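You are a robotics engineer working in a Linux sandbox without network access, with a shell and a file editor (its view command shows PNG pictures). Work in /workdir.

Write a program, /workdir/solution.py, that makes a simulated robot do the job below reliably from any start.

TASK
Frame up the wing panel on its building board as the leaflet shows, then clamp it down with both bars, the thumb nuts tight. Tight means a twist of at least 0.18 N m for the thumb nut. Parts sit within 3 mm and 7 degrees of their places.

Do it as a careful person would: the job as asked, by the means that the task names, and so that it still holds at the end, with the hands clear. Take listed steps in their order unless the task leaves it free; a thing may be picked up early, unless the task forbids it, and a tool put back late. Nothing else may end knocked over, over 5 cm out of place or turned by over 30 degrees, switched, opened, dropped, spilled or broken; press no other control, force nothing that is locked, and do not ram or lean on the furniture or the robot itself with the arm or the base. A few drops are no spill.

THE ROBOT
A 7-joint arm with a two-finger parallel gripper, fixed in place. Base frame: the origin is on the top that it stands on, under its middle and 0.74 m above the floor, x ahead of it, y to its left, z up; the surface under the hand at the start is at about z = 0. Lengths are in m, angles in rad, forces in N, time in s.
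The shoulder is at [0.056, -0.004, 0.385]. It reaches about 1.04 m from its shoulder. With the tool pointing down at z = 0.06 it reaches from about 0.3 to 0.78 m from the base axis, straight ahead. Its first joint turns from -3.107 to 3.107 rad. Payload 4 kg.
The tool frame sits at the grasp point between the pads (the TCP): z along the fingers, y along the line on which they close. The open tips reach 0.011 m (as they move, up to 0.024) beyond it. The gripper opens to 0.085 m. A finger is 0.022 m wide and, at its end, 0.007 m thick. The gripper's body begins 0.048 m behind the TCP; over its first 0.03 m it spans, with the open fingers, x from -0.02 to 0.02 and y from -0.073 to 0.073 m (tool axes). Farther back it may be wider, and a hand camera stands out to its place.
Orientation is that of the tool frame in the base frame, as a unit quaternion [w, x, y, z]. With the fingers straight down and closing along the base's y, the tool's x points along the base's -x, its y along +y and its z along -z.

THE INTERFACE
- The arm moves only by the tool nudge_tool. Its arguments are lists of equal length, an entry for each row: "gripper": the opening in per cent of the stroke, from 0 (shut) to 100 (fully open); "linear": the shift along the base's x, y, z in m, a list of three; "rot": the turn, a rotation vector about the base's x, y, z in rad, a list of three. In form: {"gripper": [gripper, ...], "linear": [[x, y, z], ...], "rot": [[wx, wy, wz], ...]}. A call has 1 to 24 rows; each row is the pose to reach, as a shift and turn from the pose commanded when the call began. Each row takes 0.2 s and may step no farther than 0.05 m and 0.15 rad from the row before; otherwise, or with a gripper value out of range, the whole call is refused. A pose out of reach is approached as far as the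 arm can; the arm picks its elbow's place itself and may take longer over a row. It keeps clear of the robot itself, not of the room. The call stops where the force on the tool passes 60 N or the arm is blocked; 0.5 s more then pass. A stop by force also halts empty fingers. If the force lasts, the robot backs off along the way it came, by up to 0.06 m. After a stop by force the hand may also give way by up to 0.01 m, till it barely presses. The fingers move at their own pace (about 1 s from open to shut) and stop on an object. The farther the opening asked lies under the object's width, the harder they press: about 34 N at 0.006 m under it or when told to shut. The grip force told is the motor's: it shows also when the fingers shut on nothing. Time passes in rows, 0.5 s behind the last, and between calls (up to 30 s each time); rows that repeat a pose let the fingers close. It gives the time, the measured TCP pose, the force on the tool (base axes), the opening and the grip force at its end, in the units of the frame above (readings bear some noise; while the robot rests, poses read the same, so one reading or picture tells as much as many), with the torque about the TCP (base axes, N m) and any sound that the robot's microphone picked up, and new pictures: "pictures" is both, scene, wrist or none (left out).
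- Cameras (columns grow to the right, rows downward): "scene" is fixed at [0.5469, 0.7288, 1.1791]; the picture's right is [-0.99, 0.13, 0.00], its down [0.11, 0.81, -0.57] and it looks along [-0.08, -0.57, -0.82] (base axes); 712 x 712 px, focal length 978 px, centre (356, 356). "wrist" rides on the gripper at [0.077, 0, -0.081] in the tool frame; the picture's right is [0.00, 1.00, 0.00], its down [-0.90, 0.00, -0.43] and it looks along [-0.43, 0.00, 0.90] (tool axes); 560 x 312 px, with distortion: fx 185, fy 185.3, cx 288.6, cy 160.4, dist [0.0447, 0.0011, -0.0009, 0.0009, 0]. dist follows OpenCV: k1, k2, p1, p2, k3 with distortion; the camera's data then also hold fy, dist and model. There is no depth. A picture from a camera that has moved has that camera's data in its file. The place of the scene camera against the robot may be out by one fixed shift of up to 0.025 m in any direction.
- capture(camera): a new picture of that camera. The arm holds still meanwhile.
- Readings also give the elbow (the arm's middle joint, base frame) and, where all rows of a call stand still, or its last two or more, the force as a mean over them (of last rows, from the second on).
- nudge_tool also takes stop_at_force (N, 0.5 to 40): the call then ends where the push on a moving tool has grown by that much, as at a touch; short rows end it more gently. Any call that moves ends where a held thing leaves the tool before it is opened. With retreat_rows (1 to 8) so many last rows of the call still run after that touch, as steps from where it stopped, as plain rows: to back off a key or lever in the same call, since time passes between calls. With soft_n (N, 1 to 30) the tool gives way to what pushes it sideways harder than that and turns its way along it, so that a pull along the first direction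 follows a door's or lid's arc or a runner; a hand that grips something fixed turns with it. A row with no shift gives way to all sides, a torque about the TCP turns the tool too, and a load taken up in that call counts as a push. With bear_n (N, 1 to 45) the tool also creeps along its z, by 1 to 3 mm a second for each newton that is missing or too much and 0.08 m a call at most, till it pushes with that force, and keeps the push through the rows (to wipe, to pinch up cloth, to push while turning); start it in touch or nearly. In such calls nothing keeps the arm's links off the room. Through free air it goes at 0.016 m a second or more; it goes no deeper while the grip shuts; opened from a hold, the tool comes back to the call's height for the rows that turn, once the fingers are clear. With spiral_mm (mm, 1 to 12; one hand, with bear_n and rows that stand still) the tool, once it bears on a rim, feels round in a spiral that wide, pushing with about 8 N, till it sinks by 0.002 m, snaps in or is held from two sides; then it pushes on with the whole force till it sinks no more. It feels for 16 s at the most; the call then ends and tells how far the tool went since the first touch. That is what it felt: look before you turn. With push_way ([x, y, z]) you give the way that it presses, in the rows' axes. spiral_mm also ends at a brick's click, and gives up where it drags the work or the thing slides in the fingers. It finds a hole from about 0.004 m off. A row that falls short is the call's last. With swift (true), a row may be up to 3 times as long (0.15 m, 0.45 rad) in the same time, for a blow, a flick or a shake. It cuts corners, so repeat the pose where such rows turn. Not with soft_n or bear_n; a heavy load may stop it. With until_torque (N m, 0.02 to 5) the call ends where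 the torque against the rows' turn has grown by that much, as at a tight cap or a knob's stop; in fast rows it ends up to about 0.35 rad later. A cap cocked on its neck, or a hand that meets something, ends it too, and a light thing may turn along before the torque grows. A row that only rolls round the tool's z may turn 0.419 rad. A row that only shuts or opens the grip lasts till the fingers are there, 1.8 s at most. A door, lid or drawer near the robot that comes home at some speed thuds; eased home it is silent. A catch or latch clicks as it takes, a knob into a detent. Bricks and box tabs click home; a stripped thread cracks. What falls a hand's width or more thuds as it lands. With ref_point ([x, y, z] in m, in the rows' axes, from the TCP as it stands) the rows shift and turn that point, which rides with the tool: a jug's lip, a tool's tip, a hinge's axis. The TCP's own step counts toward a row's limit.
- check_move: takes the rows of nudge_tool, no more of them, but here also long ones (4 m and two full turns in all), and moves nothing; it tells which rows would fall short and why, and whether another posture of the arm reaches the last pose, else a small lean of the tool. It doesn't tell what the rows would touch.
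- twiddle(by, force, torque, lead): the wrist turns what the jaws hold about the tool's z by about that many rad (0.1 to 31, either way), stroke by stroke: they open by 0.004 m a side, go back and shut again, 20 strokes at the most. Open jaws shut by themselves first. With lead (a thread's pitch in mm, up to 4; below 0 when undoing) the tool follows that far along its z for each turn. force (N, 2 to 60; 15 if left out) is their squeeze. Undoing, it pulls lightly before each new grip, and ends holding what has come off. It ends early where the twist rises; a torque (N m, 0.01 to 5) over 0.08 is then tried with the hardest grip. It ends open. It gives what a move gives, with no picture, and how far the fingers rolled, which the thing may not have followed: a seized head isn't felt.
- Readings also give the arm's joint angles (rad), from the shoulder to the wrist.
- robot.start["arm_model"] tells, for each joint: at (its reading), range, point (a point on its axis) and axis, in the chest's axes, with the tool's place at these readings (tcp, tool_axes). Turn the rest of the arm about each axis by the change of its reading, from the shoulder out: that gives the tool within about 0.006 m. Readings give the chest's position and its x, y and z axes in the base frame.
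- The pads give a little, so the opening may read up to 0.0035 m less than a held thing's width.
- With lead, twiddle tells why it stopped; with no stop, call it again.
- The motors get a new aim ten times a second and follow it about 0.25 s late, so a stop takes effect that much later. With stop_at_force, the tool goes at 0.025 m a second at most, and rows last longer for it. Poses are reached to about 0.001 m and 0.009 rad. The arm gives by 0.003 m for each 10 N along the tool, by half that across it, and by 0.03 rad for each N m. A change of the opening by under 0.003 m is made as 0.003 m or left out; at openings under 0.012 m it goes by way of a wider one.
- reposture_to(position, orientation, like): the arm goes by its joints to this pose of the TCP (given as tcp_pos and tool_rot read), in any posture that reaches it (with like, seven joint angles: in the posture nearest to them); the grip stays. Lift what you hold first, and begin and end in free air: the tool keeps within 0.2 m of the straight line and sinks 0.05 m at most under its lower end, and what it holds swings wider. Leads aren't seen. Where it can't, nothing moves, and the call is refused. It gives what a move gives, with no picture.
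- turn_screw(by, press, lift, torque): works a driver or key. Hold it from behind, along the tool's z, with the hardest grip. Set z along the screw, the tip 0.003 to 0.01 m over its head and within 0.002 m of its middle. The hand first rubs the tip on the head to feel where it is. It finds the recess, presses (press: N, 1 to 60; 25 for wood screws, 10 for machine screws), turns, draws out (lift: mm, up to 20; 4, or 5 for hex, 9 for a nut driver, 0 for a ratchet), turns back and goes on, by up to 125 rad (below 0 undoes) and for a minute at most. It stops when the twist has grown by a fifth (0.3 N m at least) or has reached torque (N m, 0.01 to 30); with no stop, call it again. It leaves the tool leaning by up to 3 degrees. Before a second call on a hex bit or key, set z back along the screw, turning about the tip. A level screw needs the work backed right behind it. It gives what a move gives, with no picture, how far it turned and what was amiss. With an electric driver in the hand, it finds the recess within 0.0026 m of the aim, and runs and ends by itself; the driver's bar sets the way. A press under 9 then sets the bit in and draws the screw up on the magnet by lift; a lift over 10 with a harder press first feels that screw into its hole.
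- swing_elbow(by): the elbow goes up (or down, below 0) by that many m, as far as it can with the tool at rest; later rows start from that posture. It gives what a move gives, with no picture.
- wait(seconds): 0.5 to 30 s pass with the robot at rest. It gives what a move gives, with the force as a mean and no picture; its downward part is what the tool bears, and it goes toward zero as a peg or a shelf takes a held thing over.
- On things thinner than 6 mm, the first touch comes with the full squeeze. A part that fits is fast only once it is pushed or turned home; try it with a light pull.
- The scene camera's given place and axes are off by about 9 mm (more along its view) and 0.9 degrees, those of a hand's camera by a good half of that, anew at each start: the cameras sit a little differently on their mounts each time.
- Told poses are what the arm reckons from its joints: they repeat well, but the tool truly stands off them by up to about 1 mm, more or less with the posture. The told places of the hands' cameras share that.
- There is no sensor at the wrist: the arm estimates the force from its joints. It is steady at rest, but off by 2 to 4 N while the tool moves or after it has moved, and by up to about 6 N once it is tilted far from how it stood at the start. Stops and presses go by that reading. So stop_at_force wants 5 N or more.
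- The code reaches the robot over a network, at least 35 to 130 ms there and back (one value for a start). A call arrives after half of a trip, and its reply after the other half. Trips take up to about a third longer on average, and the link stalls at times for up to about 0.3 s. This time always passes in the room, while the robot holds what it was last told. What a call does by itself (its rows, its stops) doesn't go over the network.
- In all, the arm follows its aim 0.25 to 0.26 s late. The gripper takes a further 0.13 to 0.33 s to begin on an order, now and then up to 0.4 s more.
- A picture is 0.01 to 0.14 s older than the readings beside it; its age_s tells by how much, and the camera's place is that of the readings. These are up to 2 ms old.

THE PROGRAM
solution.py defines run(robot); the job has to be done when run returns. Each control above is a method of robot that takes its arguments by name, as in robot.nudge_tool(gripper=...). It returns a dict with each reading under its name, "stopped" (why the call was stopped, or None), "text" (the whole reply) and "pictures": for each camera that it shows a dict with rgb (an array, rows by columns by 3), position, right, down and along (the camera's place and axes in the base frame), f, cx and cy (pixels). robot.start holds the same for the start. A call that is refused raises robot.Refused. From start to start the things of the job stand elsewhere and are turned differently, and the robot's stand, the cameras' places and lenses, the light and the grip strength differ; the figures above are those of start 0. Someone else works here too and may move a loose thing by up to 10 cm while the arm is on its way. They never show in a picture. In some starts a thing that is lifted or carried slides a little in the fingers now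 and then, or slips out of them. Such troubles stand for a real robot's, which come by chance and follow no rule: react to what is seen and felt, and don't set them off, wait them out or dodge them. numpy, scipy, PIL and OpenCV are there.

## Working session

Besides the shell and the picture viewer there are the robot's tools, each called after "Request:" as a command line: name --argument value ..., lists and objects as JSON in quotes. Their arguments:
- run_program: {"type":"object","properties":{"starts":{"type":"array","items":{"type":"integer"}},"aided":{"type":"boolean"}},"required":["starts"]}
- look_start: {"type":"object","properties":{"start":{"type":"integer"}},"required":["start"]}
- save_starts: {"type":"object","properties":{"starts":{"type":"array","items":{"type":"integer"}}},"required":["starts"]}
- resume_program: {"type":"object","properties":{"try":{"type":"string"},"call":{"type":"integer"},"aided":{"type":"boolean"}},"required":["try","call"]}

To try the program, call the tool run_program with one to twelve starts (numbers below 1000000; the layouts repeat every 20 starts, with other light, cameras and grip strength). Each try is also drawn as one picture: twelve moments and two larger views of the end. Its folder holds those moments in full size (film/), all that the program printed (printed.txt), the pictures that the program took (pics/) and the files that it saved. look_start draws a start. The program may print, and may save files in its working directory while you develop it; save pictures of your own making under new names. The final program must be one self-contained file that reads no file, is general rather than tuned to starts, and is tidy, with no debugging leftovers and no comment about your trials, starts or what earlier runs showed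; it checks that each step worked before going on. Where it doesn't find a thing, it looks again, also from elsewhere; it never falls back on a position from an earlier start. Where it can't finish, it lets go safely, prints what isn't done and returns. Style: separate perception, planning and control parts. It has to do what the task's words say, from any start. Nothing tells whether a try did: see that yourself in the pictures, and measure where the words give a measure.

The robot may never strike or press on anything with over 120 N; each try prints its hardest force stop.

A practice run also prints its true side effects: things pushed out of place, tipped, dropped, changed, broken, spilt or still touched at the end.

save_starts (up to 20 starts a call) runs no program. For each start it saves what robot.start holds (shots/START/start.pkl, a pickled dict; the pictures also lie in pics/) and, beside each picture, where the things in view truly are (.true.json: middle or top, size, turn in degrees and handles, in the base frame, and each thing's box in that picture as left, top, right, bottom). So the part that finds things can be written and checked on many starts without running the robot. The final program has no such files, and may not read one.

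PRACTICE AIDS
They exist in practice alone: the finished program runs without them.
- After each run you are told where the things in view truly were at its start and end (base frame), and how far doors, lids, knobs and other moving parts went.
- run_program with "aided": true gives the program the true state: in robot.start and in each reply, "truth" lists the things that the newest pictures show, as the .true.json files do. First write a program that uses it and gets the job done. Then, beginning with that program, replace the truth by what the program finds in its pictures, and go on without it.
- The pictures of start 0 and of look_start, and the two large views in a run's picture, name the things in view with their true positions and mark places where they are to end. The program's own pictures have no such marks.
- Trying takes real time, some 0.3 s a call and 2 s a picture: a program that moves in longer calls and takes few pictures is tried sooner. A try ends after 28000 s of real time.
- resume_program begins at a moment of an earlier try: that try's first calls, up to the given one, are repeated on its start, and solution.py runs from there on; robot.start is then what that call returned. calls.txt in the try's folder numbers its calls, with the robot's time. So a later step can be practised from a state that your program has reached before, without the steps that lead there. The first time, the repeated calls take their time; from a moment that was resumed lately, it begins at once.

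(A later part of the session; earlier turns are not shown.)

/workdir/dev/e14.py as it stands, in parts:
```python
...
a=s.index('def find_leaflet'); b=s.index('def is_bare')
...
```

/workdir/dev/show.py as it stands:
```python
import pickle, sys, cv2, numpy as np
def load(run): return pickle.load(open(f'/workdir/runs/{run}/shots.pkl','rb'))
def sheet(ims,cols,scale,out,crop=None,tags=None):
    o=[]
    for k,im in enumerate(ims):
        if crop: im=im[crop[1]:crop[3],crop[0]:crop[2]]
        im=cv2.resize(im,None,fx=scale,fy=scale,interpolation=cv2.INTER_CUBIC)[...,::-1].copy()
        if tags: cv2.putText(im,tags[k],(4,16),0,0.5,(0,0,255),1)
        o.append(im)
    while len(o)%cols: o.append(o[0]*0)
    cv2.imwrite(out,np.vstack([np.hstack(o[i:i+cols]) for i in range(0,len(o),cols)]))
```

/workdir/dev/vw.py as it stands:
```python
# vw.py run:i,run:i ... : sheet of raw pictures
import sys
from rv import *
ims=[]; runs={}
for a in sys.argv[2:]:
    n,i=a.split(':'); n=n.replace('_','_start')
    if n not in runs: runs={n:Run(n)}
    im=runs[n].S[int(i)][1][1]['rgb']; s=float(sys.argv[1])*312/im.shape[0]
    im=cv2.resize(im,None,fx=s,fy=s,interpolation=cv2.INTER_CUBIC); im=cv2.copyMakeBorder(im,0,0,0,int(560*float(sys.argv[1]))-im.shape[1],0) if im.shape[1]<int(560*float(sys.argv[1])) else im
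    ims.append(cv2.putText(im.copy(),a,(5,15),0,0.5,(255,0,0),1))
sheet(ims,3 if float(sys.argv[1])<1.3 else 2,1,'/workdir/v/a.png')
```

```bash
cd /workdir; cat src/f_lookout.py; cat dev/st.sh; ls runs | tail -15
```

```text
class Lookout:
    """Takes the camera round, and keeps track of where the parts are."""

    # Looks at the empty board: where along it, the camera's side, and its tilt to that side.
    BOARD_LOOKS = [(-0.1, 180, 0), (0.03, 180, -22), (0.03, 180, 22), (0.1, 135, 0), (0.1, 90, 0),
                   (0, 90, 20), (-0.1, 90, 0), (-0.1, 45, 0), (-0.03, 0, 22), (-0.03, 0, -15),
                   (0.1, 0, 0)]
    # Looks at the table all round the board: where, and the camera's side.
    TABLE_LOOKS = [(0.24, 0.05, 90), (0.33, 0.05, 90), (0.36, -0.03, 0), (0.44, 0.05, 90),
                   (0.44, 0.21, 90), (0.39, 0.32, 0), (0.33, 0.33, 90), (0.32, 0.21, 90),
                   (0.19, 0.21, 90), (0.05, 0.21, 90), (-0.09, 0.21, 90), (-0.22, 0.2, 90),
                   (-0.34, 0.18, 90), (-0.34, 0.05, 90), (-0.24, 0.05, 90)]
    NEAR_SIDE_LOOKS = [(x, -0.08, 90) for x in (-0.5, -0.3, -0.1, 0.1, 0.3, 0.5)]
    TABLE_AREA, SEARCH_AREA = ((0.04, 0.14), (0.52, 0.3)), ((0, 0.07), (0.68, 0.37))
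    # The room left to the leaflet until it has been seen: the line of its foot, and its end.
    LEAFLET_ROOM = 0.28, 0.27
    PLAUSIBLE, CONVINCING = 0.55, 0.65

    def __init__(self, arm):
        self.arm, self.plan = arm, Plan()
        self.parts, self.table_views, self.latest_views = [], [], []

    def view(self):
        return View(self.arm.shoot(), self.arm.calibration)

    def others(self, part):
        return [other for other in self.parts if other is not part]

    def shots_of(self, looks):
        """A shot for each target, heading, tilt and distance that the arm can get to."""
        for target, heading, tilt, distance in looks:
            goal = self.arm.space.viewpoint(np.array(target), heading, np.array(tilt), distance)
            if goal is not None:
                self.arm.straighten()
                with contextlib.suppress(Setback):
                    self.arm.travel(goal)
                yield self.arm.shoot()

    def views_of(self, looks):
        return [View(shot, self.arm.calibration) for shot in self.shots_of(looks)]

    @staticmethod
    def looks_down(spots, turn=0, distance=0.21):
        return [((x, y, 0), (side + turn) * DEG, 0 * Z, distance) for x, y, side in spots]

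    def board_looks(self):
        return [((x, 0.01, 0), side * DEG, tilt * DEG * direction((side + 90) * DEG), 0.2)
                for x, side, tilt in self.BOARD_LOOKS]

    def nook_looks(self):
        """Looks at the table beyond the leaflet's end."""
        foot, end = self.arm.space.leaflet
        return [(end + x, foot + 0.08, side) for x, side in ((0.09, 90), (0.1, 0), (0.2, 45))]

    def find_board(self):
        """The board's rough pose in the base frame, from either camera."""
        arm, start, yaws = self.arm, self.arm.tool, np.arange(0, 360, 4) * DEG
        for rise, turn in ((0, 0), (0.08, 45), (0.12, -45)):
            with contextlib.suppress(Setback):
                arm.follow([raised(start, rise) @ pose(turn=turn * DEG * Z)])
            for picture in map(arm.capture, ("scene", "wrist")):
                if seen := self.plan.search(picture, told_camera(picture), (0.35, 0), 0.45, yaws):
                    board = told_camera(picture) @ inv(seen.camera)
                    return pose((*board[:2, 3], 0), heading_of(board[:3, 0]) * Z)
        raise Trouble("the building board was not found")

    def calibrate(self):
        """Finds the board and the camera's true place; gives the shots that were taken."""
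        arm, calibration = self.arm, self.arm.calibration
        calibration.board = self.find_board()
        arm.space = Workspace(arm.chain, calibration.board, self.LEAFLET_ROOM)
        shots, sightings = [], []
        for shot in self.shots_of([((0, 0, 0), 90 * DEG, 0 * Z, 0.33), *self.board_looks()]):
            shots.append(shot)
            sightings += self.sight_board(shot, 0.03 if sightings else 0.09)
            if sightings:
                calibration.fit(sightings)
                arm.space = Workspace(arm.chain, calibration.board, self.LEAFLET_ROOM)
        if len(sightings) < 6:
            raise Trouble("the building board was not seen well enough")
        for shot in self.shots_of(self.looks_down(self.TABLE_LOOKS)):
            shots.append(shot)
            sightings += self.sight_board(shot, 0.015)
        misses = calibration.fit(sightings)
        calibration.fit([pair for pair, miss in zip(sightings, misses) if miss < 3 * MM])
        calibration.white = self.plan.paper_colour(sightings)
        return shots

    def sight_board(self, shot, radius):
        seen = self.plan.search(shot.picture, self.arm.calibration.camera(shot), (0, 0), radius,
                                np.array([-4, 0, 4]) * DEG, (-0.01, 0, 0.01))
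        return [(shot, seen)] if seen else []

    def survey(self):
        """Finds the board, the leaflet and the parts."""
        arm = self.arm
        views = self.table_views = [View(shot, arm.calibration) for shot in self.calibrate()]
        leaflet = find_leaflet(views, self.LEAFLET_ROOM[0] - 0.03) or self.LEAFLET_ROOM
        arm.space = Workspace(arm.chain, arm.calibration.board, leaflet)
        self.parts = list(filter(self.is_on_table, find_kit(views, *self.TABLE_AREA)))
        if len(self.parts) < len(SEATS):
            views += self.views_of(self.looks_down(self.nook_looks()))
            self.parts = list(filter(self.is_on_table, find_kit(views, *self.TABLE_AREA)))
        for part in self.parts:
            part.pose = rest_fit(part, best_views(part, views, 9), self.others(part), 2 * MM).part.pose
        arm.space.plates, arm.space.rails = racks_under(self.parts)

    def sightings(self, lost, known):
        """What looks like a lost part, other than the known ones: first near it, then all over."""
        views, near = list(self.latest_views), lost.middle
        for radius in (0.05, 0.13):
            spots = [near + radius * direction(angle * DEG) for angle in (0, 90, 180, 270)]
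            views += self.views_of(self.looks_down((x, y, 90) for x, y, _ in spots))
            yield from find_strays(lost, views, known, near[:2], (0.34, 0.26))
        for turn, distance in ((0, 0.21), (45, 0.26)):
            spots = self.nook_looks() + self.TABLE_LOOKS + self.NEAR_SIDE_LOOKS
            views += self.views_of(self.looks_down(spots, turn, distance))
            yield from find_strays(lost, views, known, *self.SEARCH_AREA)

    def search(self, lost, known):
        """Finds a part like a lost one that is not among the known ones."""
        for sighting in filter(self.is_on_table, self.sightings(lost, known)):
            if found := self.confirm(sighting, known):
                return found
        raise Trouble(f"no {lost.kind.name} was found")

    def confirm(self, guess, others, views=()):
        """Looks closely at where a part is thought to be; gives it as it is there, or None.

        Less proof is asked of one that is in a seat, where no stray edge is likely to mimic it.
        """
        self.latest_views = [*views, *self.inspect(guess)]
        fit = refit(guess, self.latest_views, others, self.arm.space.clutter(others).ground)
        is_home = any(misfit(fit.part, seat) < 1 for seat in SEATS if seat.kind is guess.kind)
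        enough = self.PLAUSIBLE if is_home else self.CONVINCING
        return fit.part if worth_of(fit) > enough and is_possible(fit.part, others) else None

    def is_on_table(self, part):
        return self.arm.space.is_on_table(part.middle)

    def inspect(self, part):
        """Views of a part from both sides, at both ends if it is long."""
        kind = part.kind
        along = unit(part.axis * FLAT)
        along *= np.sign(along @ self.arm.tool[:3, 0]) or 1
        reach = kind.length / 2 - 0.02
        looks = ([(reach, 1), (reach, -1), (-reach, -1), (-reach, 1)] if kind.is_long else
                 [(0, 1), (0, -1)])
        return self.views_of((part.middle + shift * along + side * 0.09 * np.cross(Z, along),
                              heading_of(along), 0 * Z, 0.17) for shift, side in looks)

    def locate(self, part):
        """Finds out where a part is now, by looking where it should be, and then further afield.

        A part that the fingers keep missing is looked for afresh in any case.
        """
        others = self.others(part)
        part.level_axis()
        found = self.confirm(part, others, [self.view()])
        part.pose = (found if found and part.balks % 3 < 2 else self.search(part, others)).pose

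    def clearings(self, part):
        """A few bare spots on the table where a part can be laid, as frames with x along it."""
        half_size = part.kind.length / 2 + 15 * MM, 35 * MM
        for looks in ([], self.NEAR_SIDE_LOOKS):
            self.table_views += self.views_of(self.looks_down(looks))
            spots = self.arm.space.clearings(part.kind, self.others(part))
            bare = (spot for spot in spots if is_bare(self.table_views, spot, half_size))
            if found := list(itertools.islice(bare, 4)):
                return found
        raise Trouble(f"there is no room to lay the {part.kind.name} down")
#!/bin/bash
# st.sh run step : the log of one step
awk -v s="$2" '/^[0-9]+ [a-z]/{on=($1==s)} on' /workdir/runs/$1/log.txt | grep -v "settled\|^  File\|^    \+[a-z~^]\|^Trace" | sed 's/tcp_pos.*| torque/torque/; s/| stopped.*//; s/true-est/T-E/' | cut -c1-${3:-150}
036_start122
036_start124
036_start137
037_start121
037_start123
037_start125
037_start126
037_start127
037_start128
037_start129
037_start130
037_start131
037_start132
037_start133
037_start134
```

```bash
cd /workdir/dev; ./st.sh 037_start128 15 170 | grep -v misfit | head -150
```

```text
15 tip block call 396 t 536.1
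   grasp [262.3 170.3 16.7] [-0.0 23.8 24.4 90.0 -5.0 -0.0 48.1 0.0]
   fit take_aim #112 0.99 90 [-0.1 -0.1 0.1 -0.1 0.0 -0.1] 
   touch [-0.1 0.3 -0.3] [0.1 1.8 2.2]  call 404
   shut 36.1
   held #113 [0.4 0.1 0.0 -0.0 0.0 0.6] 
   touch [0.6 0.5 0.5] [0.2 0.1 -0.4]  call 412
   fit locate #116 0.93 146 [182.4 3.7 31.7 -0.1 18.4 -1.0] stance 0 
   CLEARING [440.0 145.0] 4
   grasp [182.4 3.7 31.7] [-0.0 22.0 23.6 89.0 0.1 18.4 48.1 10.0]
   fit take_aim #117 0.98 42 [0.1 0.0 0.0 -0.0 0.0 -0.0] 
   touch [-0.2 0.6 0.4] [-0.7 -0.5 2.1]  call 423
   shut 36.1
   touch [0.2 0.3 8.0] [-0.4 0.2 2.3] stop call 427
   shut 36.1
   WAY stand_up
   fit locate #120 0.95 260 [440.4 145.3 5.3 0.0 0.0 -129.0] stance 0 
   grasp [440.4 145.3 5.3] [-0.0 23.8 24.4 -39.0 3.1 3.9 48.1 0.0]
   fit take_aim #121 1.00 91 [0.2 -0.1 -0.0 0.0 0.0 0.0] 
   touch [-0.1 -0.2 -0.2] [-1.6 0.3 0.5]  call 441
   ! nudge_tool stopped in row 2: the held thing left the tool; the commanded pose is now the measured one 
   DROPPED the part slipped out of the fingers call 442
   shut 0.0
   ! nudge_tool stopped in row 2: the held thing left the tool; the commanded pose is now the measured one 
   DROPPED the part slipped out of the fingers call 444
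   shut 0.0
   fit locate #124 0.98 251 [449.0 156.1 5.7 -0.0 -0.0 -140.1] stance 0 
   grasp [449.0 156.1 5.7] [-0.0 23.8 24.4 -50.1 3.8 3.2 48.1 0.0]
   fit take_aim #125 1.00 91 [-0.4 0.5 -0.1 0.1 0.0 0.1] 
   touch [0.2 0.1 -0.4] [0.6 0.5 0.8]  call 455
   shut 2.0
   DROPPED the fingers did not shut on the part call 459
   fit locate #128 0.99 269 [457.0 163.4 5.3 -0.0 0.0 -146.8] stance 0 
   fit locate #134 0.92 168 [457.0 163.2 5.4 0.0 -0.0 -146.9] stance 0 
   SEARCH [457.0 163.2 5.4 0.0 -0.0 -146.9]
   grasp [457.0 163.2 5.4] [-0.0 46.9 24.0 -56.9 2.1 1.4 48.1 0.0]
   fit take_aim #135 1.00 91 [-0.2 0.4 -0.1 0.1 0.0 0.0] 
   touch [-0.1 -0.1 -0.6] [-0.8 0.8 1.1]  call 485
   shut 30.4
   DROPPED the fingers did not shut on the part call 489
   fit locate #138 0.96 263 [455.1 162.6 4.8 -0.0 0.0 -148.6] stance 0 
   grasp [455.1 162.6 4.8] [-0.0 1.6 25.1 -58.6 8.5 5.2 48.1 0.0]
   fit take_aim #139 1.00 91 [0.1 -0.2 -0.0 0.0 0.0 -0.0] 
   touch [0.1 -0.4 0.2] [-0.7 0.3 2.5]  call 504
   shut 36.7
   held #140 [0.0 0.6 -0.0 0.0 0.0 0.1] 
   touch [0.3 -0.3 0.3] [-2.0 0.2 2.6]  call 513
   fit locate #143 0.96 155 [182.2 1.5 32.0 -0.2 18.2 -0.7] stance 0 
   CLEARING [440.0 145.0] 4
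   grasp [182.2 1.5 32.0] [-0.0 28.0 17.6 89.2 -0.1 18.2 48.1 6.0]
   fit take_aim #144 1.00 45 [0.3 0.0 0.0 -0.0 0.0 0.1] 
   touch [0.3 -0.3 -0.0] [-0.3 0.9 0.8]  call 526
   shut 36.1
   touch [0.2 0.4 7.6] [-0.7 -0.4 1.9] stop call 530
   shut 36.1
   WAY stand_up
 RuntimeError('wall clock')
```

```bash
cd /workdir/dev; ./st.sh 037_start123 12 170 | grep -v misfit | head -110; ls ../runs/037_start123
```

```text
12 wing rib call 337 t 451.0
   grasp [-352.4 30.1 17.3] [-0.0 7.1 22.6 89.9 -10.0 0.0 14.0 0.0]
   fit take_aim #100 0.97 72 [0.2 -0.0 -0.1 0.0 0.0 0.0] 
   touch [0.8 0.6 -0.5] [0.1 2.3 -0.2]  call 345
   shut 3.1
   ! nudge_tool stopped in row 6: the held thing left the tool; the commanded pose is now the measured one 
   DROPPED the part slipped out of the fingers call 347
   shut 0.0
   fit locate #103 0.00 0 [-296.7 29.4 78.5 0.0 -0.0 0.2] stance 0 
   fit locate #109 0.84 49 [-75.4 32.8 30.6 131.7 117.8 -34.0] stance 2 
   SEARCH [-75.4 32.8 30.6 131.7 117.8 -34.0]
   CLEARING [-260.0 -135.0] 4
   CLEARING [-260.0 -135.0] 4
   grasp [-75.4 32.8 30.6] [-0.0 -27.6 -19.9 173.6 -14.6 16.2 10.0 34.0]
   fit take_aim #110 0.93 14 [-1.0 0.1 -0.0 0.0 0.0 -2.6] 
   touch [-0.7 0.2 0.0] [1.0 2.5 0.2]  call 370
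   shut 0.0
   DROPPED the fingers did not shut on the part call 374
   WAY tumble
   fit locate #113 0.79 50 [-67.0 32.4 30.7 109.7 106.0 -56.8] stance 2 
   CLEARING [-260.0 -135.0] 4
   CLEARING [-260.0 -135.0] 4
   grasp [-67.0 32.4 30.7] [-0.0 -41.6 -20.9 178.1 -40.8 16.9 10.0 48.0]
   fit take_aim #114 1.00 16 [3.0 0.1 -0.0 0.0 -0.0 2.0] 
   touch [-0.4 0.2 0.2] [0.5 3.6 2.6]  call 389
   shut 0.0
   DROPPED the fingers did not shut on the part call 393
   WAY tumble
   fit locate #117 0.93 75 [-61.0 27.0 30.7 -102.2 -102.5 -40.3] stance 2 
   fit locate #123 1.00 35 [-60.0 54.6 48.6 26.1 19.5 -89.2] stance 0 
   SEARCH [-60.0 54.6 48.6 26.1 19.5 -89.2]
   CLEARING [-260.0 -135.0] 4
   grasp [-60.0 54.6 48.6] [0.0 27.2 21.5 178.0 28.9 -7.2 14.0 0.0]
   fit take_aim #124 1.00 31 [1.2 -0.2 -0.0 0.0 0.0 0.2] 
   touch [-0.5 -0.0 -0.3] [-1.2 3.7 -0.7]  call 419
   shut 0.0
   DROPPED the fingers did not shut on the part call 423
   WAY stand_up
   fit locate #127 1.00 36 [-59.4 55.1 48.5 26.2 19.4 -89.0] stance 0 
   CLEARING [-260.0 -135.0] 4
   grasp [-59.4 55.1 48.5] [0.0 -20.0 21.1 178.8 28.9 -4.6 14.0 0.0]
   fit take_aim #128 1.00 34 [1.1 -0.9 -0.0 0.0 0.0 -0.1] 
   touch [-0.1 0.5 -0.2] [0.2 -0.9 0.7]  call 439
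   shut 0.0
   DROPPED the fingers did not shut on the part call 443
   WAY stand_up
   fit locate #131 0.96 46 [-58.8 54.9 49.6 28.1 19.5 -89.1] stance 0 
   CLEARING [-260.0 -135.0] 4
   grasp [-58.8 54.9 49.6] [0.0 4.0 21.1 178.5 30.1 -5.9 14.0 0.0]
   fit take_aim #132 0.97 33 [2.1 -2.0 -0.0 0.0 0.0 -0.2] 
   touch [0.7 -0.4 -1.0] [-1.6 1.1 1.4]  call 459
   shut 0.0
   DROPPED the fingers did not shut on the part call 463
   WAY stand_up
   fit locate #135 0.99 70 [-58.8 55.3 49.4 28.1 20.7 -88.7] stance 0 
   fit locate #141 0.75 55 [-7.1 -12.6 13.2 69.3 69.2 -69.3] stance 3 
   SEARCH [-7.1 -12.6 13.2 69.3 69.2 -69.3]
   CLEARING [-260.0 -135.0] 4
   CLEARING [-260.0 -135.0] 4
   DRAG balks 5 (array([-52.1, -6.8, 37.1]), array([0.0, 21.0])) (array([-52.1, -3.0, 37.1]), array([-6.0, 0.0])) (array([-52.1, -3.0, 37.1]), array([-0.0, -3.0])) (array
   touch [0.5 0.4 4.3] [-0.4 2.7 2.0] stop call 490
   shut 0.0
   WAY drag
   fit locate #144 0.76 81 [-10.1 -12.6 13.2 69.3 -69.3 69.3] stance 1 
   CLEARING [-260.0 -135.0] 4
   CLEARING [-260.0 -135.0] 4
   DRAG balks 6 (array([-55.1, -6.9, 37.1]), array([0.0, 21.0])) (array([-10.1, -3.1, 37.1]), array([-9.0, 0.0])) (array([-55.1, -3.1, 37.1]), array([6.0, -0.0])) (array(
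   touch [0.2 -0.9 4.5] [0.5 1.7 2.2] stop call 503
   shut 0.0
   WAY drag
   fit locate #147 0.77 82 [-19.9 -12.6 13.2 69.3 -69.3 69.3] stance 1 
   CLEARING [-260.0 -135.0] 4
   CLEARING [-260.0 -135.0] 4
   DRAG balks 7 (array([-19.9, -6.9, 37.2]), array([0.0, 21.0])) (array([-49.9, -3.1, 37.2]), array([-9.0, 0.0])) (array([-19.9, -3.1, 37.2]), array([9.0, -0.0])) (array(
   touch [-0.6 -0.1 4.4] [-1.9 3.4 1.8] stop call 517
   shut 0.0
   WAY drag
   fit locate #150 0.70 83 [-13.6 -12.8 13.2 69.2 -69.3 69.2] stance 1 
log.txt
pics
printed.txt
solution.py
state0.pkl
state1.pkl
state10.pkl
state11.pkl
state12.pkl
state2.pkl
state3.pkl
state4.pkl
state5.pkl
state6.pkl
state7.pkl
state8.pkl
state9.pkl
```

```bash
cd /workdir/dev; python vw.py 1.4 037_123:109 037_123:110 037_123:123 037_123:124 037_123:135 037_123:141
```

```text
Traceback (most recent call last):
  File "/workdir/dev/vw.py", line 7, in <module>
    if n not in runs: runs={n:Run(n)}
                              ~~~^^^
  File "/workdir/dev/rv.py", line 9, in __init__
    s.name=name; d=s.state=pickle.load(open(f'/workdir/runs/{name}/stateend.pkl','rb'))
                                       ~~~~^^^^^^^^^^^^^^^^^^^^^^^^^^^^^^^^^^^^^^^^^^^
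FileNotFoundError: [Errno 2] No such file or directory: '/workdir/runs/037_start123/stateend.pkl'
```

View /workdir/v/a.png

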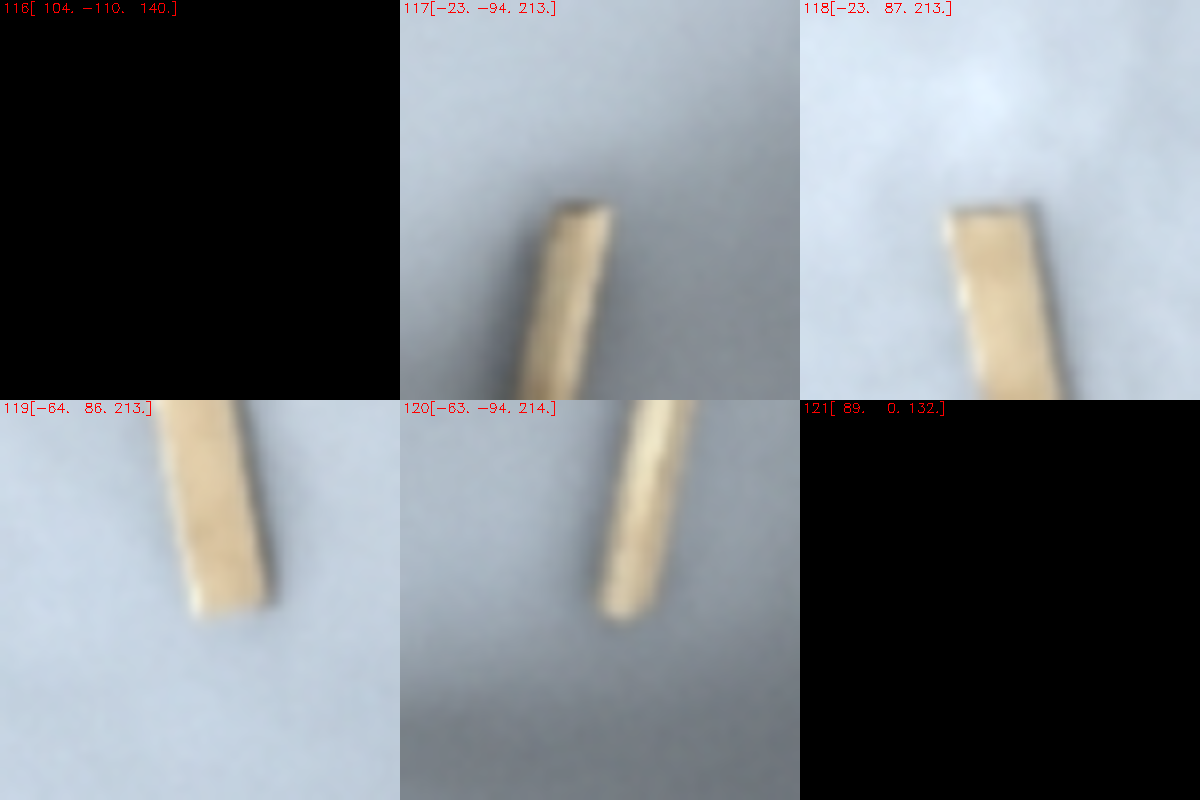

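```bash
cd /workdir/dev; cat rv.py vw.py; ls ../runs/037_start123/pics | sed -n '1,6p;$p'; ls ../runs/037_start123/pics | wc -l; cat build.sh; ls -la ../runs/037_start134 | head -30
```

```text
# load a run of the real program
import pickle,cv2,numpy as np,os
from wing import *
from show import sheet
np.set_printoptions(precision=2,suppress=True,linewidth=200)
K={s.kind.name:s.kind for s in SEATS}
class Run:
    def __init__(s,name):
        s.name=name; d=s.state=pickle.load(open(f'/workdir/runs/{name}/stateend.pkl','rb'))
        s.chain=Chain(d['start']); s.cal=Calibration(s.chain,None); s.cal.__dict__.update(d['cal']); s.TB=d['TB']
        s.S=pickle.load(open(f'/workdir/runs/{name}/shots.pkl','rb')); s._v={}
        if isinstance(s.cal.white,dict): s.cal.white=s.cal.white['wrist']
        s.space=Workspace(s.chain,s.cal.board,d['leaflet'])
        s.space.plates,s.space.rails=racks_under([Part(K[n],p) for n,p in d.get('home') or next(x[3] for x in s.S if x[3])])
    def view(s,i):
        if i not in s._v: s._v[i]=View(Shot(*s.S[i][1][1:]),s.cal)
        return s._v[i]
    def parts(s,i): return [Part(K[n],p) for n,p in s.S[i][3]]
    def truth(s,i):
        t=s.S[i][2]; t=t['things'] if isinstance(t,dict) else t
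        return [(x['name'],apply(inv(s.TB),x['centre'])*1000,x['yaw']-np.degrees(heading_of(s.TB[:3,0])),x['tilt']) for x in t]
def tw(m):
    t=twist_of(m); return np.r_[t[:3]*1000,np.degrees(t[3:])]
def overlay(view,part,others,scale=3,reach=2.5,centre=None,size=None,paint=False):
    im=view.picture['rgb']
    if paint: im=np.dstack([np.clip(view.paints[part.kind.paint]*600+60,0,255).astype(np.uint8)]*3)
    im=cv2.resize(im,None,fx=scale,fy=scale,interpolation=cv2.INTER_CUBIC).copy()
    o=Outline(view,part,Surroundings(others,part.kind.paint))
    if len(o.points):
        pl,sh,_=o.measure(part.pose,reach); px=view.project(apply(part.pose,o.points))[0]
        out=unit(view.project(apply(part.pose,o.points+0.2*MM*o.outward))[0]-px)
        for p,d,s_,n in zip(px,pl,sh,out):
            a=((p+0.5)*scale-0.5); b=((p+d*n+0.5)*scale-0.5)
            cv2.circle(im,tuple(np.int32(a*8)),10,(0,200,0) if s_ else (255,0,255),-1,cv2.LINE_AA,3)
            if s_: cv2.line(im,tuple(np.int32(a*8)),tuple(np.int32(b*8)),(255,0,0),1,cv2.LINE_AA,3)
    if centre is not None:
        c=(view.project(np.array(centre))[0]*scale).astype(int); w,h=size
        im=cv2.copyMakeBorder(im,h,h,w,w,0)[np.clip(c[1],0,im.shape[0])+h//2:,np.clip(c[0],0,im.shape[1])+w//2:][:h,:w]
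    return im
# vw.py run:i,run:i ... : sheet of raw pictures
import sys
from rv import *
ims=[]; runs={}
for a in sys.argv[2:]:
    n,i=a.split(':'); n=n.replace('_','_start')
    if n not in runs: runs={n:Run(n)}
    im=runs[n].S[int(i)][1][1]['rgb']; s=float(sys.argv[1])*312/im.shape[0]
    im=cv2.resize(im,None,fx=s,fy=s,interpolation=cv2.INTER_CUBIC); im=cv2.copyMakeBorder(im,0,0,0,int(560*float(sys.argv[1]))-im.shape[1],0) if im.shape[1]<int(560*float(sys.argv[1])) else im
    ims.append(cv2.putText(im.copy(),a,(5,15),0,0.5,(255,0,0),1))
sheet(ims,3 if float(sys.argv[1])<1.3 else 2,1,'/workdir/v/a.png')
000_scene.json
000_scene.png
000_wrist.json
000_wrist.png
001_scene.json
001_scene.png
579_wrist.png
310
#!/bin/bash
python - <<'PY'
import glob
open('/workdir/dev/wing.py','w').write('\n\n\n'.join(open(f).read().strip('\n') for f in sorted(glob.glob('/workdir/src/[a-z]_*.py')))+'\n')
PY
total 79380
drwxr-xr-x   4 agent agent     4096 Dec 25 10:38 .
drwxr-xr-x 189 agent agent     4096 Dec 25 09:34 ..
-rw-r--r--   1 agent agent    10865 Jan  1  1970 calls.txt
drwxr-xr-x   2 agent agent     4096 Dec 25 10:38 film
-rw-r--r--   1 agent agent  1167755 Jan  1  1970 film.png
-rw-r--r--   1 agent agent    15680 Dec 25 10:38 log.txt
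drwxr-xr-x   2 agent agent    12288 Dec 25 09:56 pics
-rw-r--r--   1 agent agent       40 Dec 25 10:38 printed.txt
-rw-r--r--   1 agent agent 79824267 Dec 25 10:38 shots.pkl
-rw-r--r--   1 agent agent   118090 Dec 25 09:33 solution.py
-rw-r--r--   1 agent agent     6207 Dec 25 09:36 state0.pkl
-rw-r--r--   1 agent agent     6365 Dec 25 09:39 state1.pkl
-rw-r--r--   1 agent agent     7788 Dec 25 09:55 state10.pkl
-rw-r--r--   1 agent agent     7946 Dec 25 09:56 state11.pkl
-rw-r--r--   1 agent agent     6523 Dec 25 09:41 state2.pkl
-rw-r--r--   1 agent agent     6681 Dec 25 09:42 state3.pkl
-rw-r--r--   1 agent agent     6839 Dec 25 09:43 state4.pkl
-rw-r--r--   1 agent agent     6997 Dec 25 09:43 state5.pkl
-rw-r--r--   1 agent agent     7155 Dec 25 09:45 state6.pkl
-rw-r--r--   1 agent agent     7472 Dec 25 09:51 state7.pkl
-rw-r--r--   1 agent agent     7630 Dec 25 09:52 state8.pkl
-rw-r--r--   1 agent agent     7630 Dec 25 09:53 state9.pkl
-rw-r--r--   1 agent agent     8104 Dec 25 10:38 stateend.pkl
```

```bash
cd /workdir; sed -n 330,653p src/c_perception.py
```

```text
        profiles = sample(self.paint, here[:, None] + offsets[:, None] * normals[:, None])
        drops, offsets = profiles[:, :-4] - profiles[:, 4:], offsets[2:-2]
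        places, contrast, clear = peaks(drops * (1 - 0.3 * (offsets / reach) ** 2), offsets)
        for _ in range(2):
            places += self._off_middle(here + places[:, None] * normals, normals)
        slopes = np.abs(zoom) * np.hstack([self.outward, np.cross(self.points, self.outward)])
        return places, clear & (contrast > self.LEAST_CONTRAST), slopes

    def _off_middle(self, pixels, normals):
        """How far beyond each pixel the colour is halfway from the part's to the ground's."""
        line = pixels[:, None] + np.linspace(-1.5, 1.5, 5)[:, None] * normals[:, None]
        colours = np.stack([sample(self.view.rgb[..., k], line) for k in range(3)], axis=-1)
        change = colours[:, 0] - colours[:, -1]
        middle = colours[:, 1:-1].mean(axis=1) - colours[:, [0, -1]].mean(axis=1)
        share = (middle * change).sum(axis=1) / (norm(change, axis=1) ** 2 + 0.003)
        return np.clip(3 * share, -0.5, 0.5)


Fit = namedtuple("Fit", "part support matches strain")
# How a fallen part may lie: its rolls about its long axis, and how far it may be off level.
ROLLS, SWAY = np.array([0, 90, -90, 45, -45, 135, -135, 180]) * DEG, 12 * DEG


def worth_of(fit):
    """A fit's support, discounted if it rests on few points, is strained or is sunk in the ground."""
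    kind = fit.part.kind
    sunk = -GROUND.gap(kind.prisms, fit.part.pose) / MM
    return (fit.support * min(fit.matches / (100 if kind.is_long else 25), 1)
            - 0.2 * max(fit.strain - 0.35, 0) - 0.03 * max(sunk - 2, 0))


def is_possible(part, others):
    """Whether a part can lie so: neither within other things nor far from all of them."""
    things = Solids(TABLE + BOARD + solids_of(others))
    spine = apply(part.pose, np.linspace(*part.kind.ends, 20))
    return (things.contain(spine, MM / 2).mean() < 0.5
            and things.gap(part.kind.prisms, part.pose) < 20 * MM)


def fit_part(guess, views, others, spread, reaches=(6, 4, 2.5, 2.5), axes=np.eye(3), slide=0.0):
    """Moves a guessed part onto its edges in the views, by about the spread.

    The spread's shifts and turns go by the given axes in the part's frame. The search may begin at
    some slide along the part. The fit's support is the share of the outline that the views bear out;
    its strain is how unevenly the outline had to swell for that from view to view, in pixels.
    """
    surroundings = Surroundings(others, guess.kind.paint)
    spread, basis = np.r_[spread, [0.4] * len(views)], np.kron(np.eye(2), axes)
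    at, swell = guess.pose @ pose(slide * guess.kind.axis), np.zeros(len(views))
    for reach in reaches:
        outlines = [Outline(view, Part(guess.kind, at), surroundings) for view in views]
        places, shown, slopes = map(np.concatenate, zip(*(o.measure(at, reach) for o in outlines)))
        which = np.repeat(np.eye(len(views)), [len(o.points) for o in outlines], axis=0)
        slopes, misses = np.hstack([slopes @ basis, which]), places - which @ swell
        step, _ = robust_step(slopes[shown], misses[shown], 0.45 * reach, 0.8,
                              np.r_[twist_of(inv(at) @ guess.pose) @ basis, -swell], spread)
        at, swell = at @ twisted(basis @ step[:6]), swell + step[6:]
    good = shown & (np.abs(misses - slopes @ step) < 0.9)
    swells = which[good] @ swell
    return Fit(Part(guess.kind, at), good.sum() / max(len(good), 1), good.sum(),
               swells.std() if good.any() else 0.0)


def aligned(kind, middle, axis):
    """The pose of a part with its long axis in a direction, and with no roll about that."""
    return (pose(middle, (heading_of(axis) - heading_of(kind.axis)) * Z)
            @ pose(turn=np.arcsin(axis[2]) * np.cross(kind.axis, Z)))


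def steady_fit(guess, level, views, others):
    """The best fit of a part that lies steady on a level top, about where the guess does."""
    kind, fits = guess.kind, []
    spread = [3 * MM, 3 * MM, 0.3 * MM, 0.01 * DEG, 0.01 * DEG, 2 * DEG]
    for rest, way in itertools.product(kind.rests(), (1, -1)):
        at = raised(aligned(kind, guess.middle * FLAT, way * guess.axis * FLAT) @ rest, level)
        fit = fit_part(Part(kind, at), views, others, spread, axes=rest[:3, :3].T)
        fits.append((worth_of(fit) + 0.025 * way, fit))
    return max(fits, key=lambda pair: pair[0])[1]


def rest_fit(guess, views, others, play):
    """Fits a part that lies within some play of a guess, and as squarely as the views allow."""
    kind, at = guess.kind, guess.pose
    spread = np.r_[[play] * 3, [play / max(kind.length / 2, 0.04)] * 3]
    spread[3 + kind.along] = 3 * DEG
    fits = [fit_part(guess, views, others, spread)]
    for axis in (kind.along, kind.across):
        lean = wrapped(4 * np.arctan2(at[2, (axis + 1) % 3], at[2, (axis + 2) % 3])) / 4
        if abs(lean) > 15 * DEG or abs(at[2, axis]) > 0.9:
            break
        at = at @ pose(turn=-lean * np.eye(3)[axis])
        spread[3 + axis] = 0.01 * DEG
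        fits.append(fit_part(Part(kind, at), views, others, spread))
    return max(zip(fits, (0, 0.12, 0.17)), key=lambda pair: pair[0].support + pair[1])[0]


def best_views(part, views, count):
    """The views that show the most of a part, and show it largest."""
    points = apply(part.pose, part.kind.points[::3])

    def worth(view):
        pixels, within = view.project(points)
        columns, rows = pixels[within].astype(int).T
        return (~view.hand_mask[rows, columns] / norm(points[within] - view.eye, axis=1) ** 2).sum()

    return sorted(views, key=worth, reverse=True)[:count]


def lay_flat(views, images, grid):
    """Each view's image on a level grid of points; blank (NaN) where it has no steep look at them."""
    coarse, flats = grid[::4, ::4], []
    for view, image in zip(views, images):
        pixels, within = view.project(coarse)
        pixels[~within | (unit(view.eye - coarse)[..., 2] < 0.55)] = np.nan
        pixels = cv2.warpAffine(np.float32(pixels), np.diag([4.0, 4, 0])[:2], grid.shape[1::-1],
                                borderValue=(np.nan,) * 2)
        flats.append(np.where(np.isnan(pixels[..., 0]), np.nan, rectify(image, pixels)))
    return np.array(flats)


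def consensus(flats, share):
    """The value that all but a share of the flats reach; blank where under two have one."""
    count = np.isfinite(flats).sum(axis=0)
    level = np.take_along_axis(np.sort(flats, axis=0), np.int32(count * share)[None], axis=0)[0]
    return np.where(count >= 2, level, np.nan)


def painted(views, paint, known, grid, heights):
    """How strongly most views show a paint on a grid at each height; blank (NaN) where hidden."""
    images = [view.without(view.paints[paint], BROWN_PATCHES + solids_of(known)) for view in views]
    return np.array([consensus(lay_flat(views, images, grid + height * Z), 0.25)
                     for height in heights])


Blob = namedtuple("Blob", "middle axis length width")


def find_blobs(views, paint, middle, half_size):
    """Level patches of a paint, at the heights where parts are laid out."""
    step, heights = 1.5 * MM, np.arange(6, 27, 4) * MM
    grid, blobs = ground_grid(middle, half_size, step), []
    for height, level in zip(heights, painted(views, paint, [], grid, heights)):
        for least in (0.035, 0.07, 0.14):
            contours, _ = cv2.findContours(np.uint8(level > least), cv2.RETR_EXTERNAL,
                                           cv2.CHAIN_APPROX_NONE)
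            for centre, sides, angle in map(cv2.minAreaRect, contours):
                blobs.append(Blob(grid[0, 0] + (*np.multiply(centre, step), height),
                                  direction((angle + 90 * (sides[1] > sides[0])) * DEG),
                                  (max(sides) + 1) * step, (min(sides) + 1) * step))
    return [blob for blob in blobs if blob.length > 0.015]


class Streaks:
    """Finds straight runs of a kind's paint and length, even if they slope or are partly hidden."""

    CELL, STEP = np.array([2, 2, 4]) * MM, 3 * MM

    def __init__(self, kind, views, known, middle, half_size):
        self.kind, grid = kind, ground_grid(middle, half_size, self.CELL[0])
        self.corner = grid[0, 0] + self.CELL[2] / 2 * Z
        paint = painted(views, kind.paint, known, grid, self.corner[2] + self.CELL[2] * np.arange(15))
        size = int((max(kind.width, kind.height) + 16 * MM) / self.CELL[0])
        narrow = np.minimum(ndimage.white_tophat(np.fmax(paint, 0), (1, size, size)), 0.12)
        blur = (kind.width + kind.height) / 12 / self.CELL[0]
        self.evidence = ndimage.gaussian_filter(narrow - 0.012 * np.isfinite(paint), (0.6, blur, blur))
        self.axes = np.array([unit(direction(yaw) + rise * MM / max(kind.length, 0.1) * Z)
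                              for yaw in np.arange(0, np.pi, 5 * MM / kind.length)
                              for rise in range(-48, 49, 8)])

    def through(self, seed):
        """The best run through a point: its mean evidence, and the blob that it makes."""
        count = int(self.kind.length / self.STEP)
        reach = np.arange(-count, count + 1) * self.STEP
        cells = (seed - self.corner + self.axes[:, None] * reach[:, None]) / self.CELL
        sums = ndimage.map_coordinates(self.evidence, cells.T[::-1], order=1, mode="grid-constant",
                                       cval=0).cumsum(axis=0)
        runs = sums[count:] - sums[:-count]
        first, way = np.unravel_index(runs.argmax(), runs.shape)
        middle = seed + (reach[first] + (count + 1) * self.STEP / 2) * self.axes[way]
        return runs.max() / count, Blob(middle, self.axes[way], self.kind.length, self.kind.width)

    def near(self, spot):
        """The runs, with the plainest and the nearest to a spot first."""
        def nearness(points):
            return np.exp(-norm((points - spot) * FLAT, axis=-1) / 0.25)

        tops = self.evidence == np.maximum(ndimage.maximum_filter(self.evidence, (5, 7, 7)), 0.01)
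        seeds = self.corner + np.argwhere(tops)[:, ::-1] * self.CELL
        seeds, runs = seeds[np.argsort(-self.evidence[tops] * nearness(seeds))], []
        while len(seeds) and len(runs) < 40:
            score, blob = self.through(seeds[0])
            runs.append((score * nearness(blob.middle), blob))
            offsets = (seeds - blob.middle) * FLAT
            seeds = seeds[(norm(np.cross(offsets, unit(blob.axis * FLAT)), axis=1) > 12 * MM)
                          | (norm(offsets, axis=1) > blob.length / 2 + 12 * MM)]
        return [blob for _, blob in sorted(runs, key=lambda run: -run[0])]


def has_colour(kind, blob, views):
    """Whether a blob's hue, between yellow (0) and red (1), is that of a kind."""
    points = blob.middle + np.linspace(-0.4, 0.4, 25)[:, None] * blob.length * blob.axis
    colours = [np.zeros((1, 3))]
    for view in views:
        pixels, within = view.project(points)
        columns, rows = pixels[within & (unit(view.eye - points)[:, 2] > 0.8)].round().astype(int).T
        colours.append(view.rgb[rows, columns][view.paints["warm"][rows, columns] > 0.1])
    red, green, blue = np.concatenate(colours).sum(axis=0)
    return kind.redness[0] < (red - green) / (red - blue + 1e-9) < kind.redness[1]


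def best_guess(kind, middle, axis, views, others, rolls=ROLLS, sway=SWAY):
    """The best fit of a part at any of the rolls, along an axis or (if clearly better) against it."""
    spread = [6 * MM] * 3 + [sway, sway, 4 * DEG]
    guesses, fits = [], []
    for roll, way in itertools.product(rolls, (1, -1)):
        guess = aligned(kind, middle, way * axis) @ pose(turn=roll * kind.axis)
        if not any(np.allclose(guess, old @ twin) for old in guesses for twin in kind.symmetries):
            guesses.append(guess)
            fit = fit_part(Part(kind, guess), views, others, spread)
            fits.append((worth_of(fit) + 0.06 * way + 0.03 * (roll == 0), fit))
    return max(fits, key=lambda pair: pair[0])[1]


def fit_blob(kind, blob, likely_axis, views, others, **freedom):
    """The best fit of a part to a blob, in the views that show it best."""
    axis = blob.axis * (1 if blob.axis @ likely_axis > 0 else -1)
    nearest = best_views(Part(kind, aligned(kind, blob.middle, axis)), views, 7)
    return best_guess(kind, blob.middle, axis, nearest, others, **freedom)


def slid_fit(fit, views, others):
    """A long part's fit, moved along itself if that clearly suits its ends better."""
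    kind = fit.part.kind
    rivals = [rest_fit(Part(kind, fit.part.pose @ pose(slide * MM * kind.axis)), views, others, 3 * MM)
              for slide in both_ways(*range(10, 61, 10))]
    return max([fit, *rivals], key=lambda rival: (
        rival.matches * (2 - 1 / max(rival.support, 0.1)) + 12 * (rival is fit)))


def refit(part, views, others, ground):
    """Fits a part about where it was thought to be, even if it has rolled over or slid there."""
    kind, fit = part.kind, rest_fit(part, views, others, 3 * MM)
    if kind.is_long and not is_over_board(fit.part.middle):
        fit = slid_fit(fit, views, others)
    upright = fit.part.stance is kind.upright
    if worth_of(fit) < 0.8 or not upright:
        rivals = [best_guess(kind, fit.part.middle + 7 * MM * way, fit.part.axis, views, others)
                  for way in (0, fit.part.axis, -fit.part.axis, Z)]
        rival = rest_fit(max(rivals, key=worth_of).part, views, others, 2 * MM)
        fit = rival if worth_of(rival) > worth_of(fit) + 0.1 * upright else fit
    level = ground.top_at(fit.part.middle)
    lies_flat = fit.part.bottom < level + 2.5 * MM and abs(fit.part.axis[2]) * kind.length < 3 * MM
    if lies_flat or kind is NUT:
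        rival = steady_fit(fit.part, level, views, others)
        enough = min(worth_of(fit) - 0.12, 0.72 if kind is NUT else 1)
        fit = rival if worth_of(rival) > enough else fit
    at = max((fit.part.pose @ twin for twin in kind.symmetries), key=lambda at: round(at[2, 2]))
    return fit._replace(part=Part(kind, at))


def identify(blobs, kind, views, known):
    """The upright parts of a kind that the blobs turn out to be."""
    fits, tried = [], []
    for blob in sorted(blobs, key=lambda blob: abs(blob.length - kind.length - 3 * MM)):
        sure = [fit.part for fit in fits if fit.support > 0.8]
        if (abs(blob.length - kind.length) < 9 * MM + 0.01 * kind.length
                and -5 * MM < blob.width - kind.width < 13 * MM
                and sum(norm((blob.middle - other)[:2]) < 9 * MM for other in tried) < 5
                and not any(part.covers(blob.middle) for part in known + sure)
                and has_colour(kind, blob, views)):
            tried.append(blob.middle)
            fit = fit_blob(kind, blob, kind.axis, views, known + sure, rolls=[0], sway=2 * DEG)
            if fit.support > 0.55 and fit.matches > 30 and is_possible(fit.part, known):
                fits.append(fit)
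    distinct = []
    for fit in sorted(fits, key=lambda fit: -fit.support):
        if not any(other.covers(fit.part.middle) for other in distinct):
            distinct.append(fit.part)
    return distinct[:sum(seat.kind is kind for seat in SEATS)]


def find_kit(views, middle, half_size):
    """The parts that the views show laid out in an area."""
    kinds = sorted(dict.fromkeys(seat.kind for seat in SEATS), key=lambda kind: -kind.length)
    found = []
    for paint in ("green", "warm"):
        blobs = find_blobs(views, paint, middle, half_size)
        for kind in kinds:
            found += identify(blobs, kind, views, found) if kind.paint == paint else []
    return found


def find_strays(lost, views, known, middle, half_size):
    """Parts like a lost one that the views show in an area, however they lie."""
    kind = lost.kind
    blobs = Streaks(kind, views, known, middle, half_size).near(lost.middle)
    for blob in itertools.islice((blob for blob in blobs if has_colour(kind, blob, views)), 8):
        fit = fit_blob(kind, blob, lost.axis, views, known)
        if fit.support > 0.45 and fit.matches > 20 and is_possible(fit.part, known):
            yield fit.part


def find_leaflet(views, beyond):
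    """The near corner of the leaflet's stand: the line of its foot and its end; or None.

    Its footprint is where no view shows the table's own tint.
    """
    grid = ground_grid((0.25, beyond + 0.045), (0.25, 0.045), 2 * MM)[::-1]
    images = [view.without(cv2.blur(view.paints["warm"], (3, 3)), []) for view in views]
    tint = np.fmin.reduce(lay_flat(views, images, grid))
    votes = np.nan_to_num(np.sign(tint - np.nanpercentile(tint, 30) - 0.03), nan=0.02)
    sums = votes.cumsum(axis=0).cumsum(axis=1)
    x, y, _ = grid[np.unravel_index(sums.argmax(), sums.shape)]
    return (y, x) if sums.max() > 200 else None


def is_bare(views, spot, half_size):
    """Whether the views show plain table, and nothing else, around a spot's frame."""
    grid = apply(spot, ground_grid((0, 0), np.add(half_size, 5 * MM), 2 * MM))
    images = [view.without(np.log(view.rgb[..., 2] + 0.05), []) for view in views]
    steps = np.hypot(*np.gradient(lay_flat(views, images, grid), axis=(1, 2)))
    steps = consensus(steps, 0.5)[1:-5, 1:-5]
    return np.isnan(steps).mean() < 0.05 and not (steps > 0.07).any()
```

```bash
cd /workdir/dev; ls ../runs/037_start123/pics/*.png | sed 's/.*\///' | awk -F_ '$1>345 && $1<500' | tr '\n' ' '; cat > vp.py <<'E'
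import sys,cv2,numpy as np
from show import sheet
run=sys.argv[1]; ims=[]
for n in sys.argv[3:]:
    im=cv2.imread(f'/workdir/runs/{run}/pics/{n}_wrist.png')[...,::-1]; s=float(sys.argv[2])
    im=cv2.resize(im,None,fx=s,fy=s,interpolation=cv2.INTER_CUBIC)
    ims.append(cv2.putText(im.copy(),n,(5,15),0,0.5,(255,0,0),1))
sheet(ims,2,1,'/workdir/v/a.png')
E
```

```text
349_wrist.png 351_wrist.png 353_wrist.png 355_wrist.png 364_wrist.png 372_wrist.png 374_wrist.png 376_wrist.png 379_wrist.png 390_wrist.png 392_wrist.png 394_wrist.png 396_wrist.png 398_wrist.png 400_wrist.png 402_wrist.png 405_wrist.png 407_wrist.png 409_wrist.png 418_wrist.png 421_wrist.png 423_wrist.png 426_wrist.png 438_wrist.png 440_wrist.png 442_wrist.png 444_wrist.png 447_wrist.png 451_wrist.png 453_wrist.png 455_wrist.png 457_wrist.png 459_wrist.png 470_wrist.png 473_wrist.png 476_wrist.png 478_wrist.png 490_wrist.png 494_wrist.png 497_wrist.png 499_wrist.png 
```

```bash
cd /workdir/dev; python vp.py 037_start123 1.4 364 372 374 407 409 421
```

```text
(no output)
```

View /workdir/v/a.png

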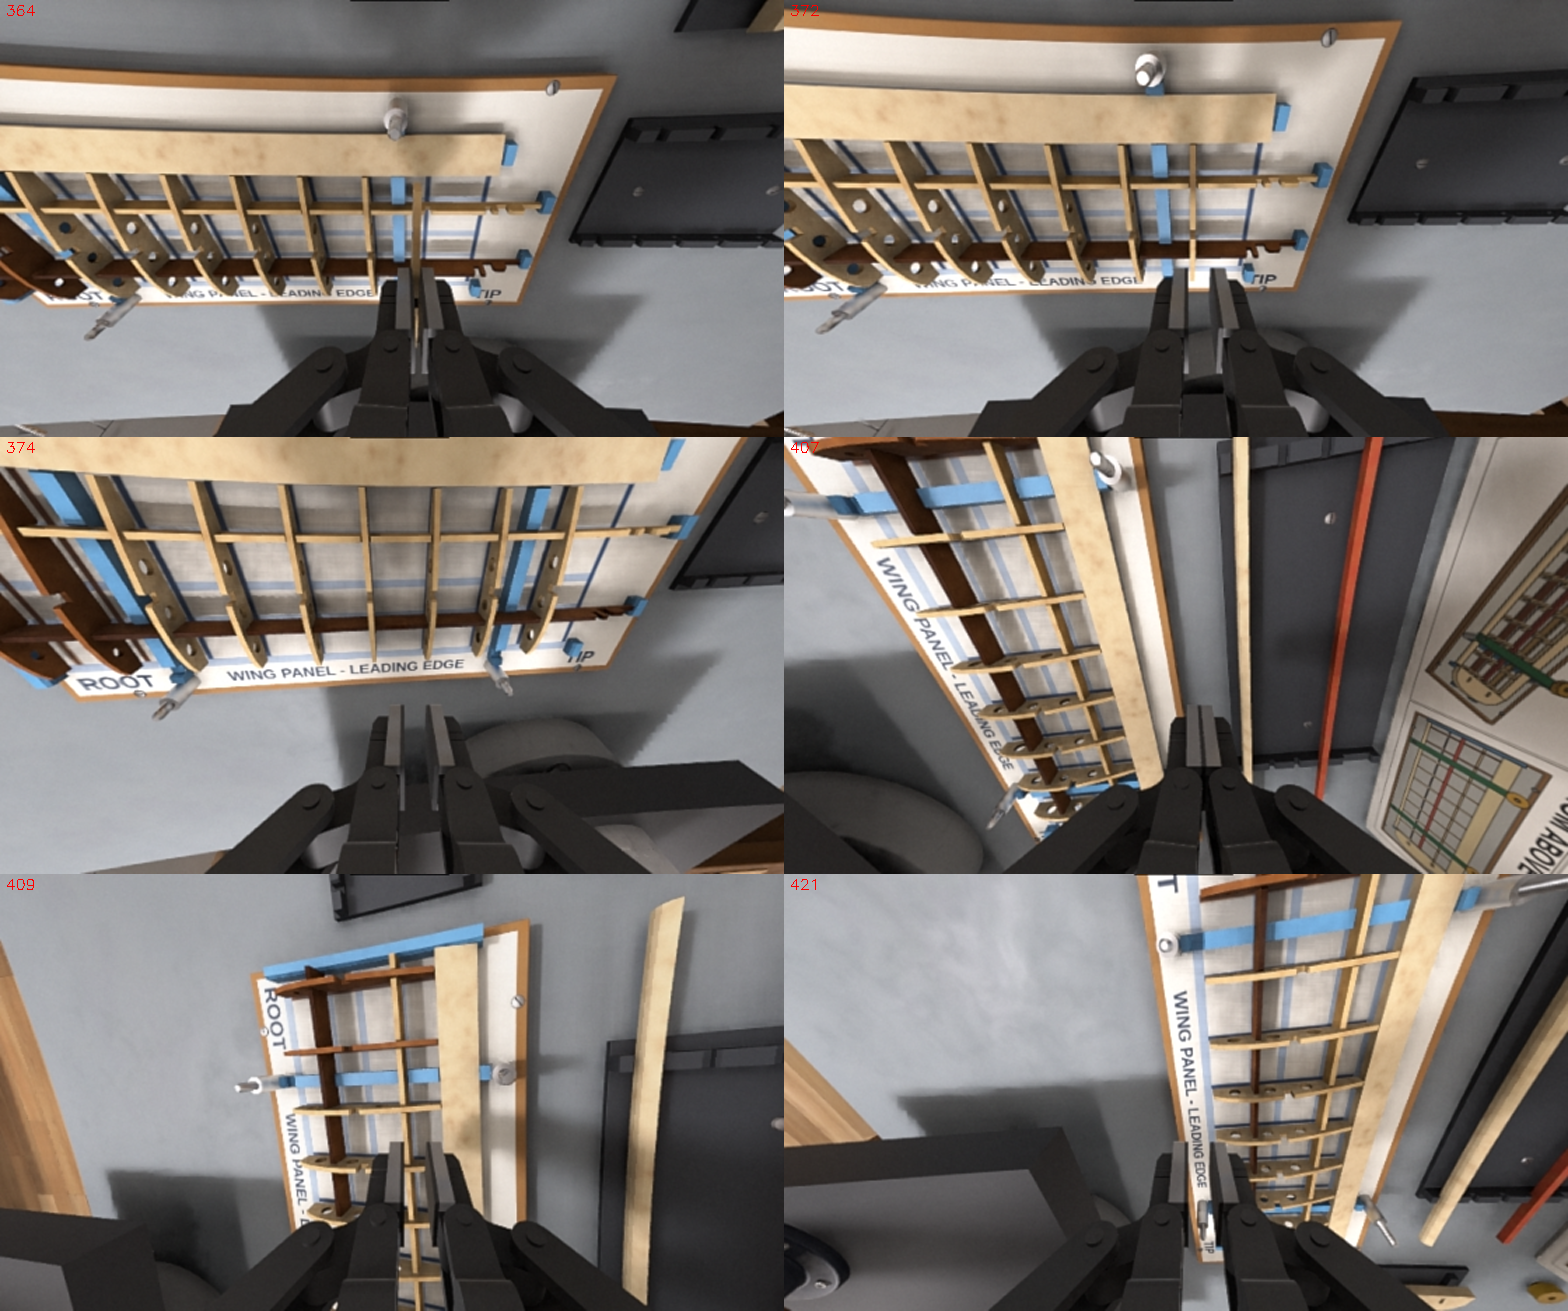

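```bash
cd /workdir/dev; python vp.py 037_start123 1.4 390 392 394 396 398 400 402 405
```

```text
(no output)
```

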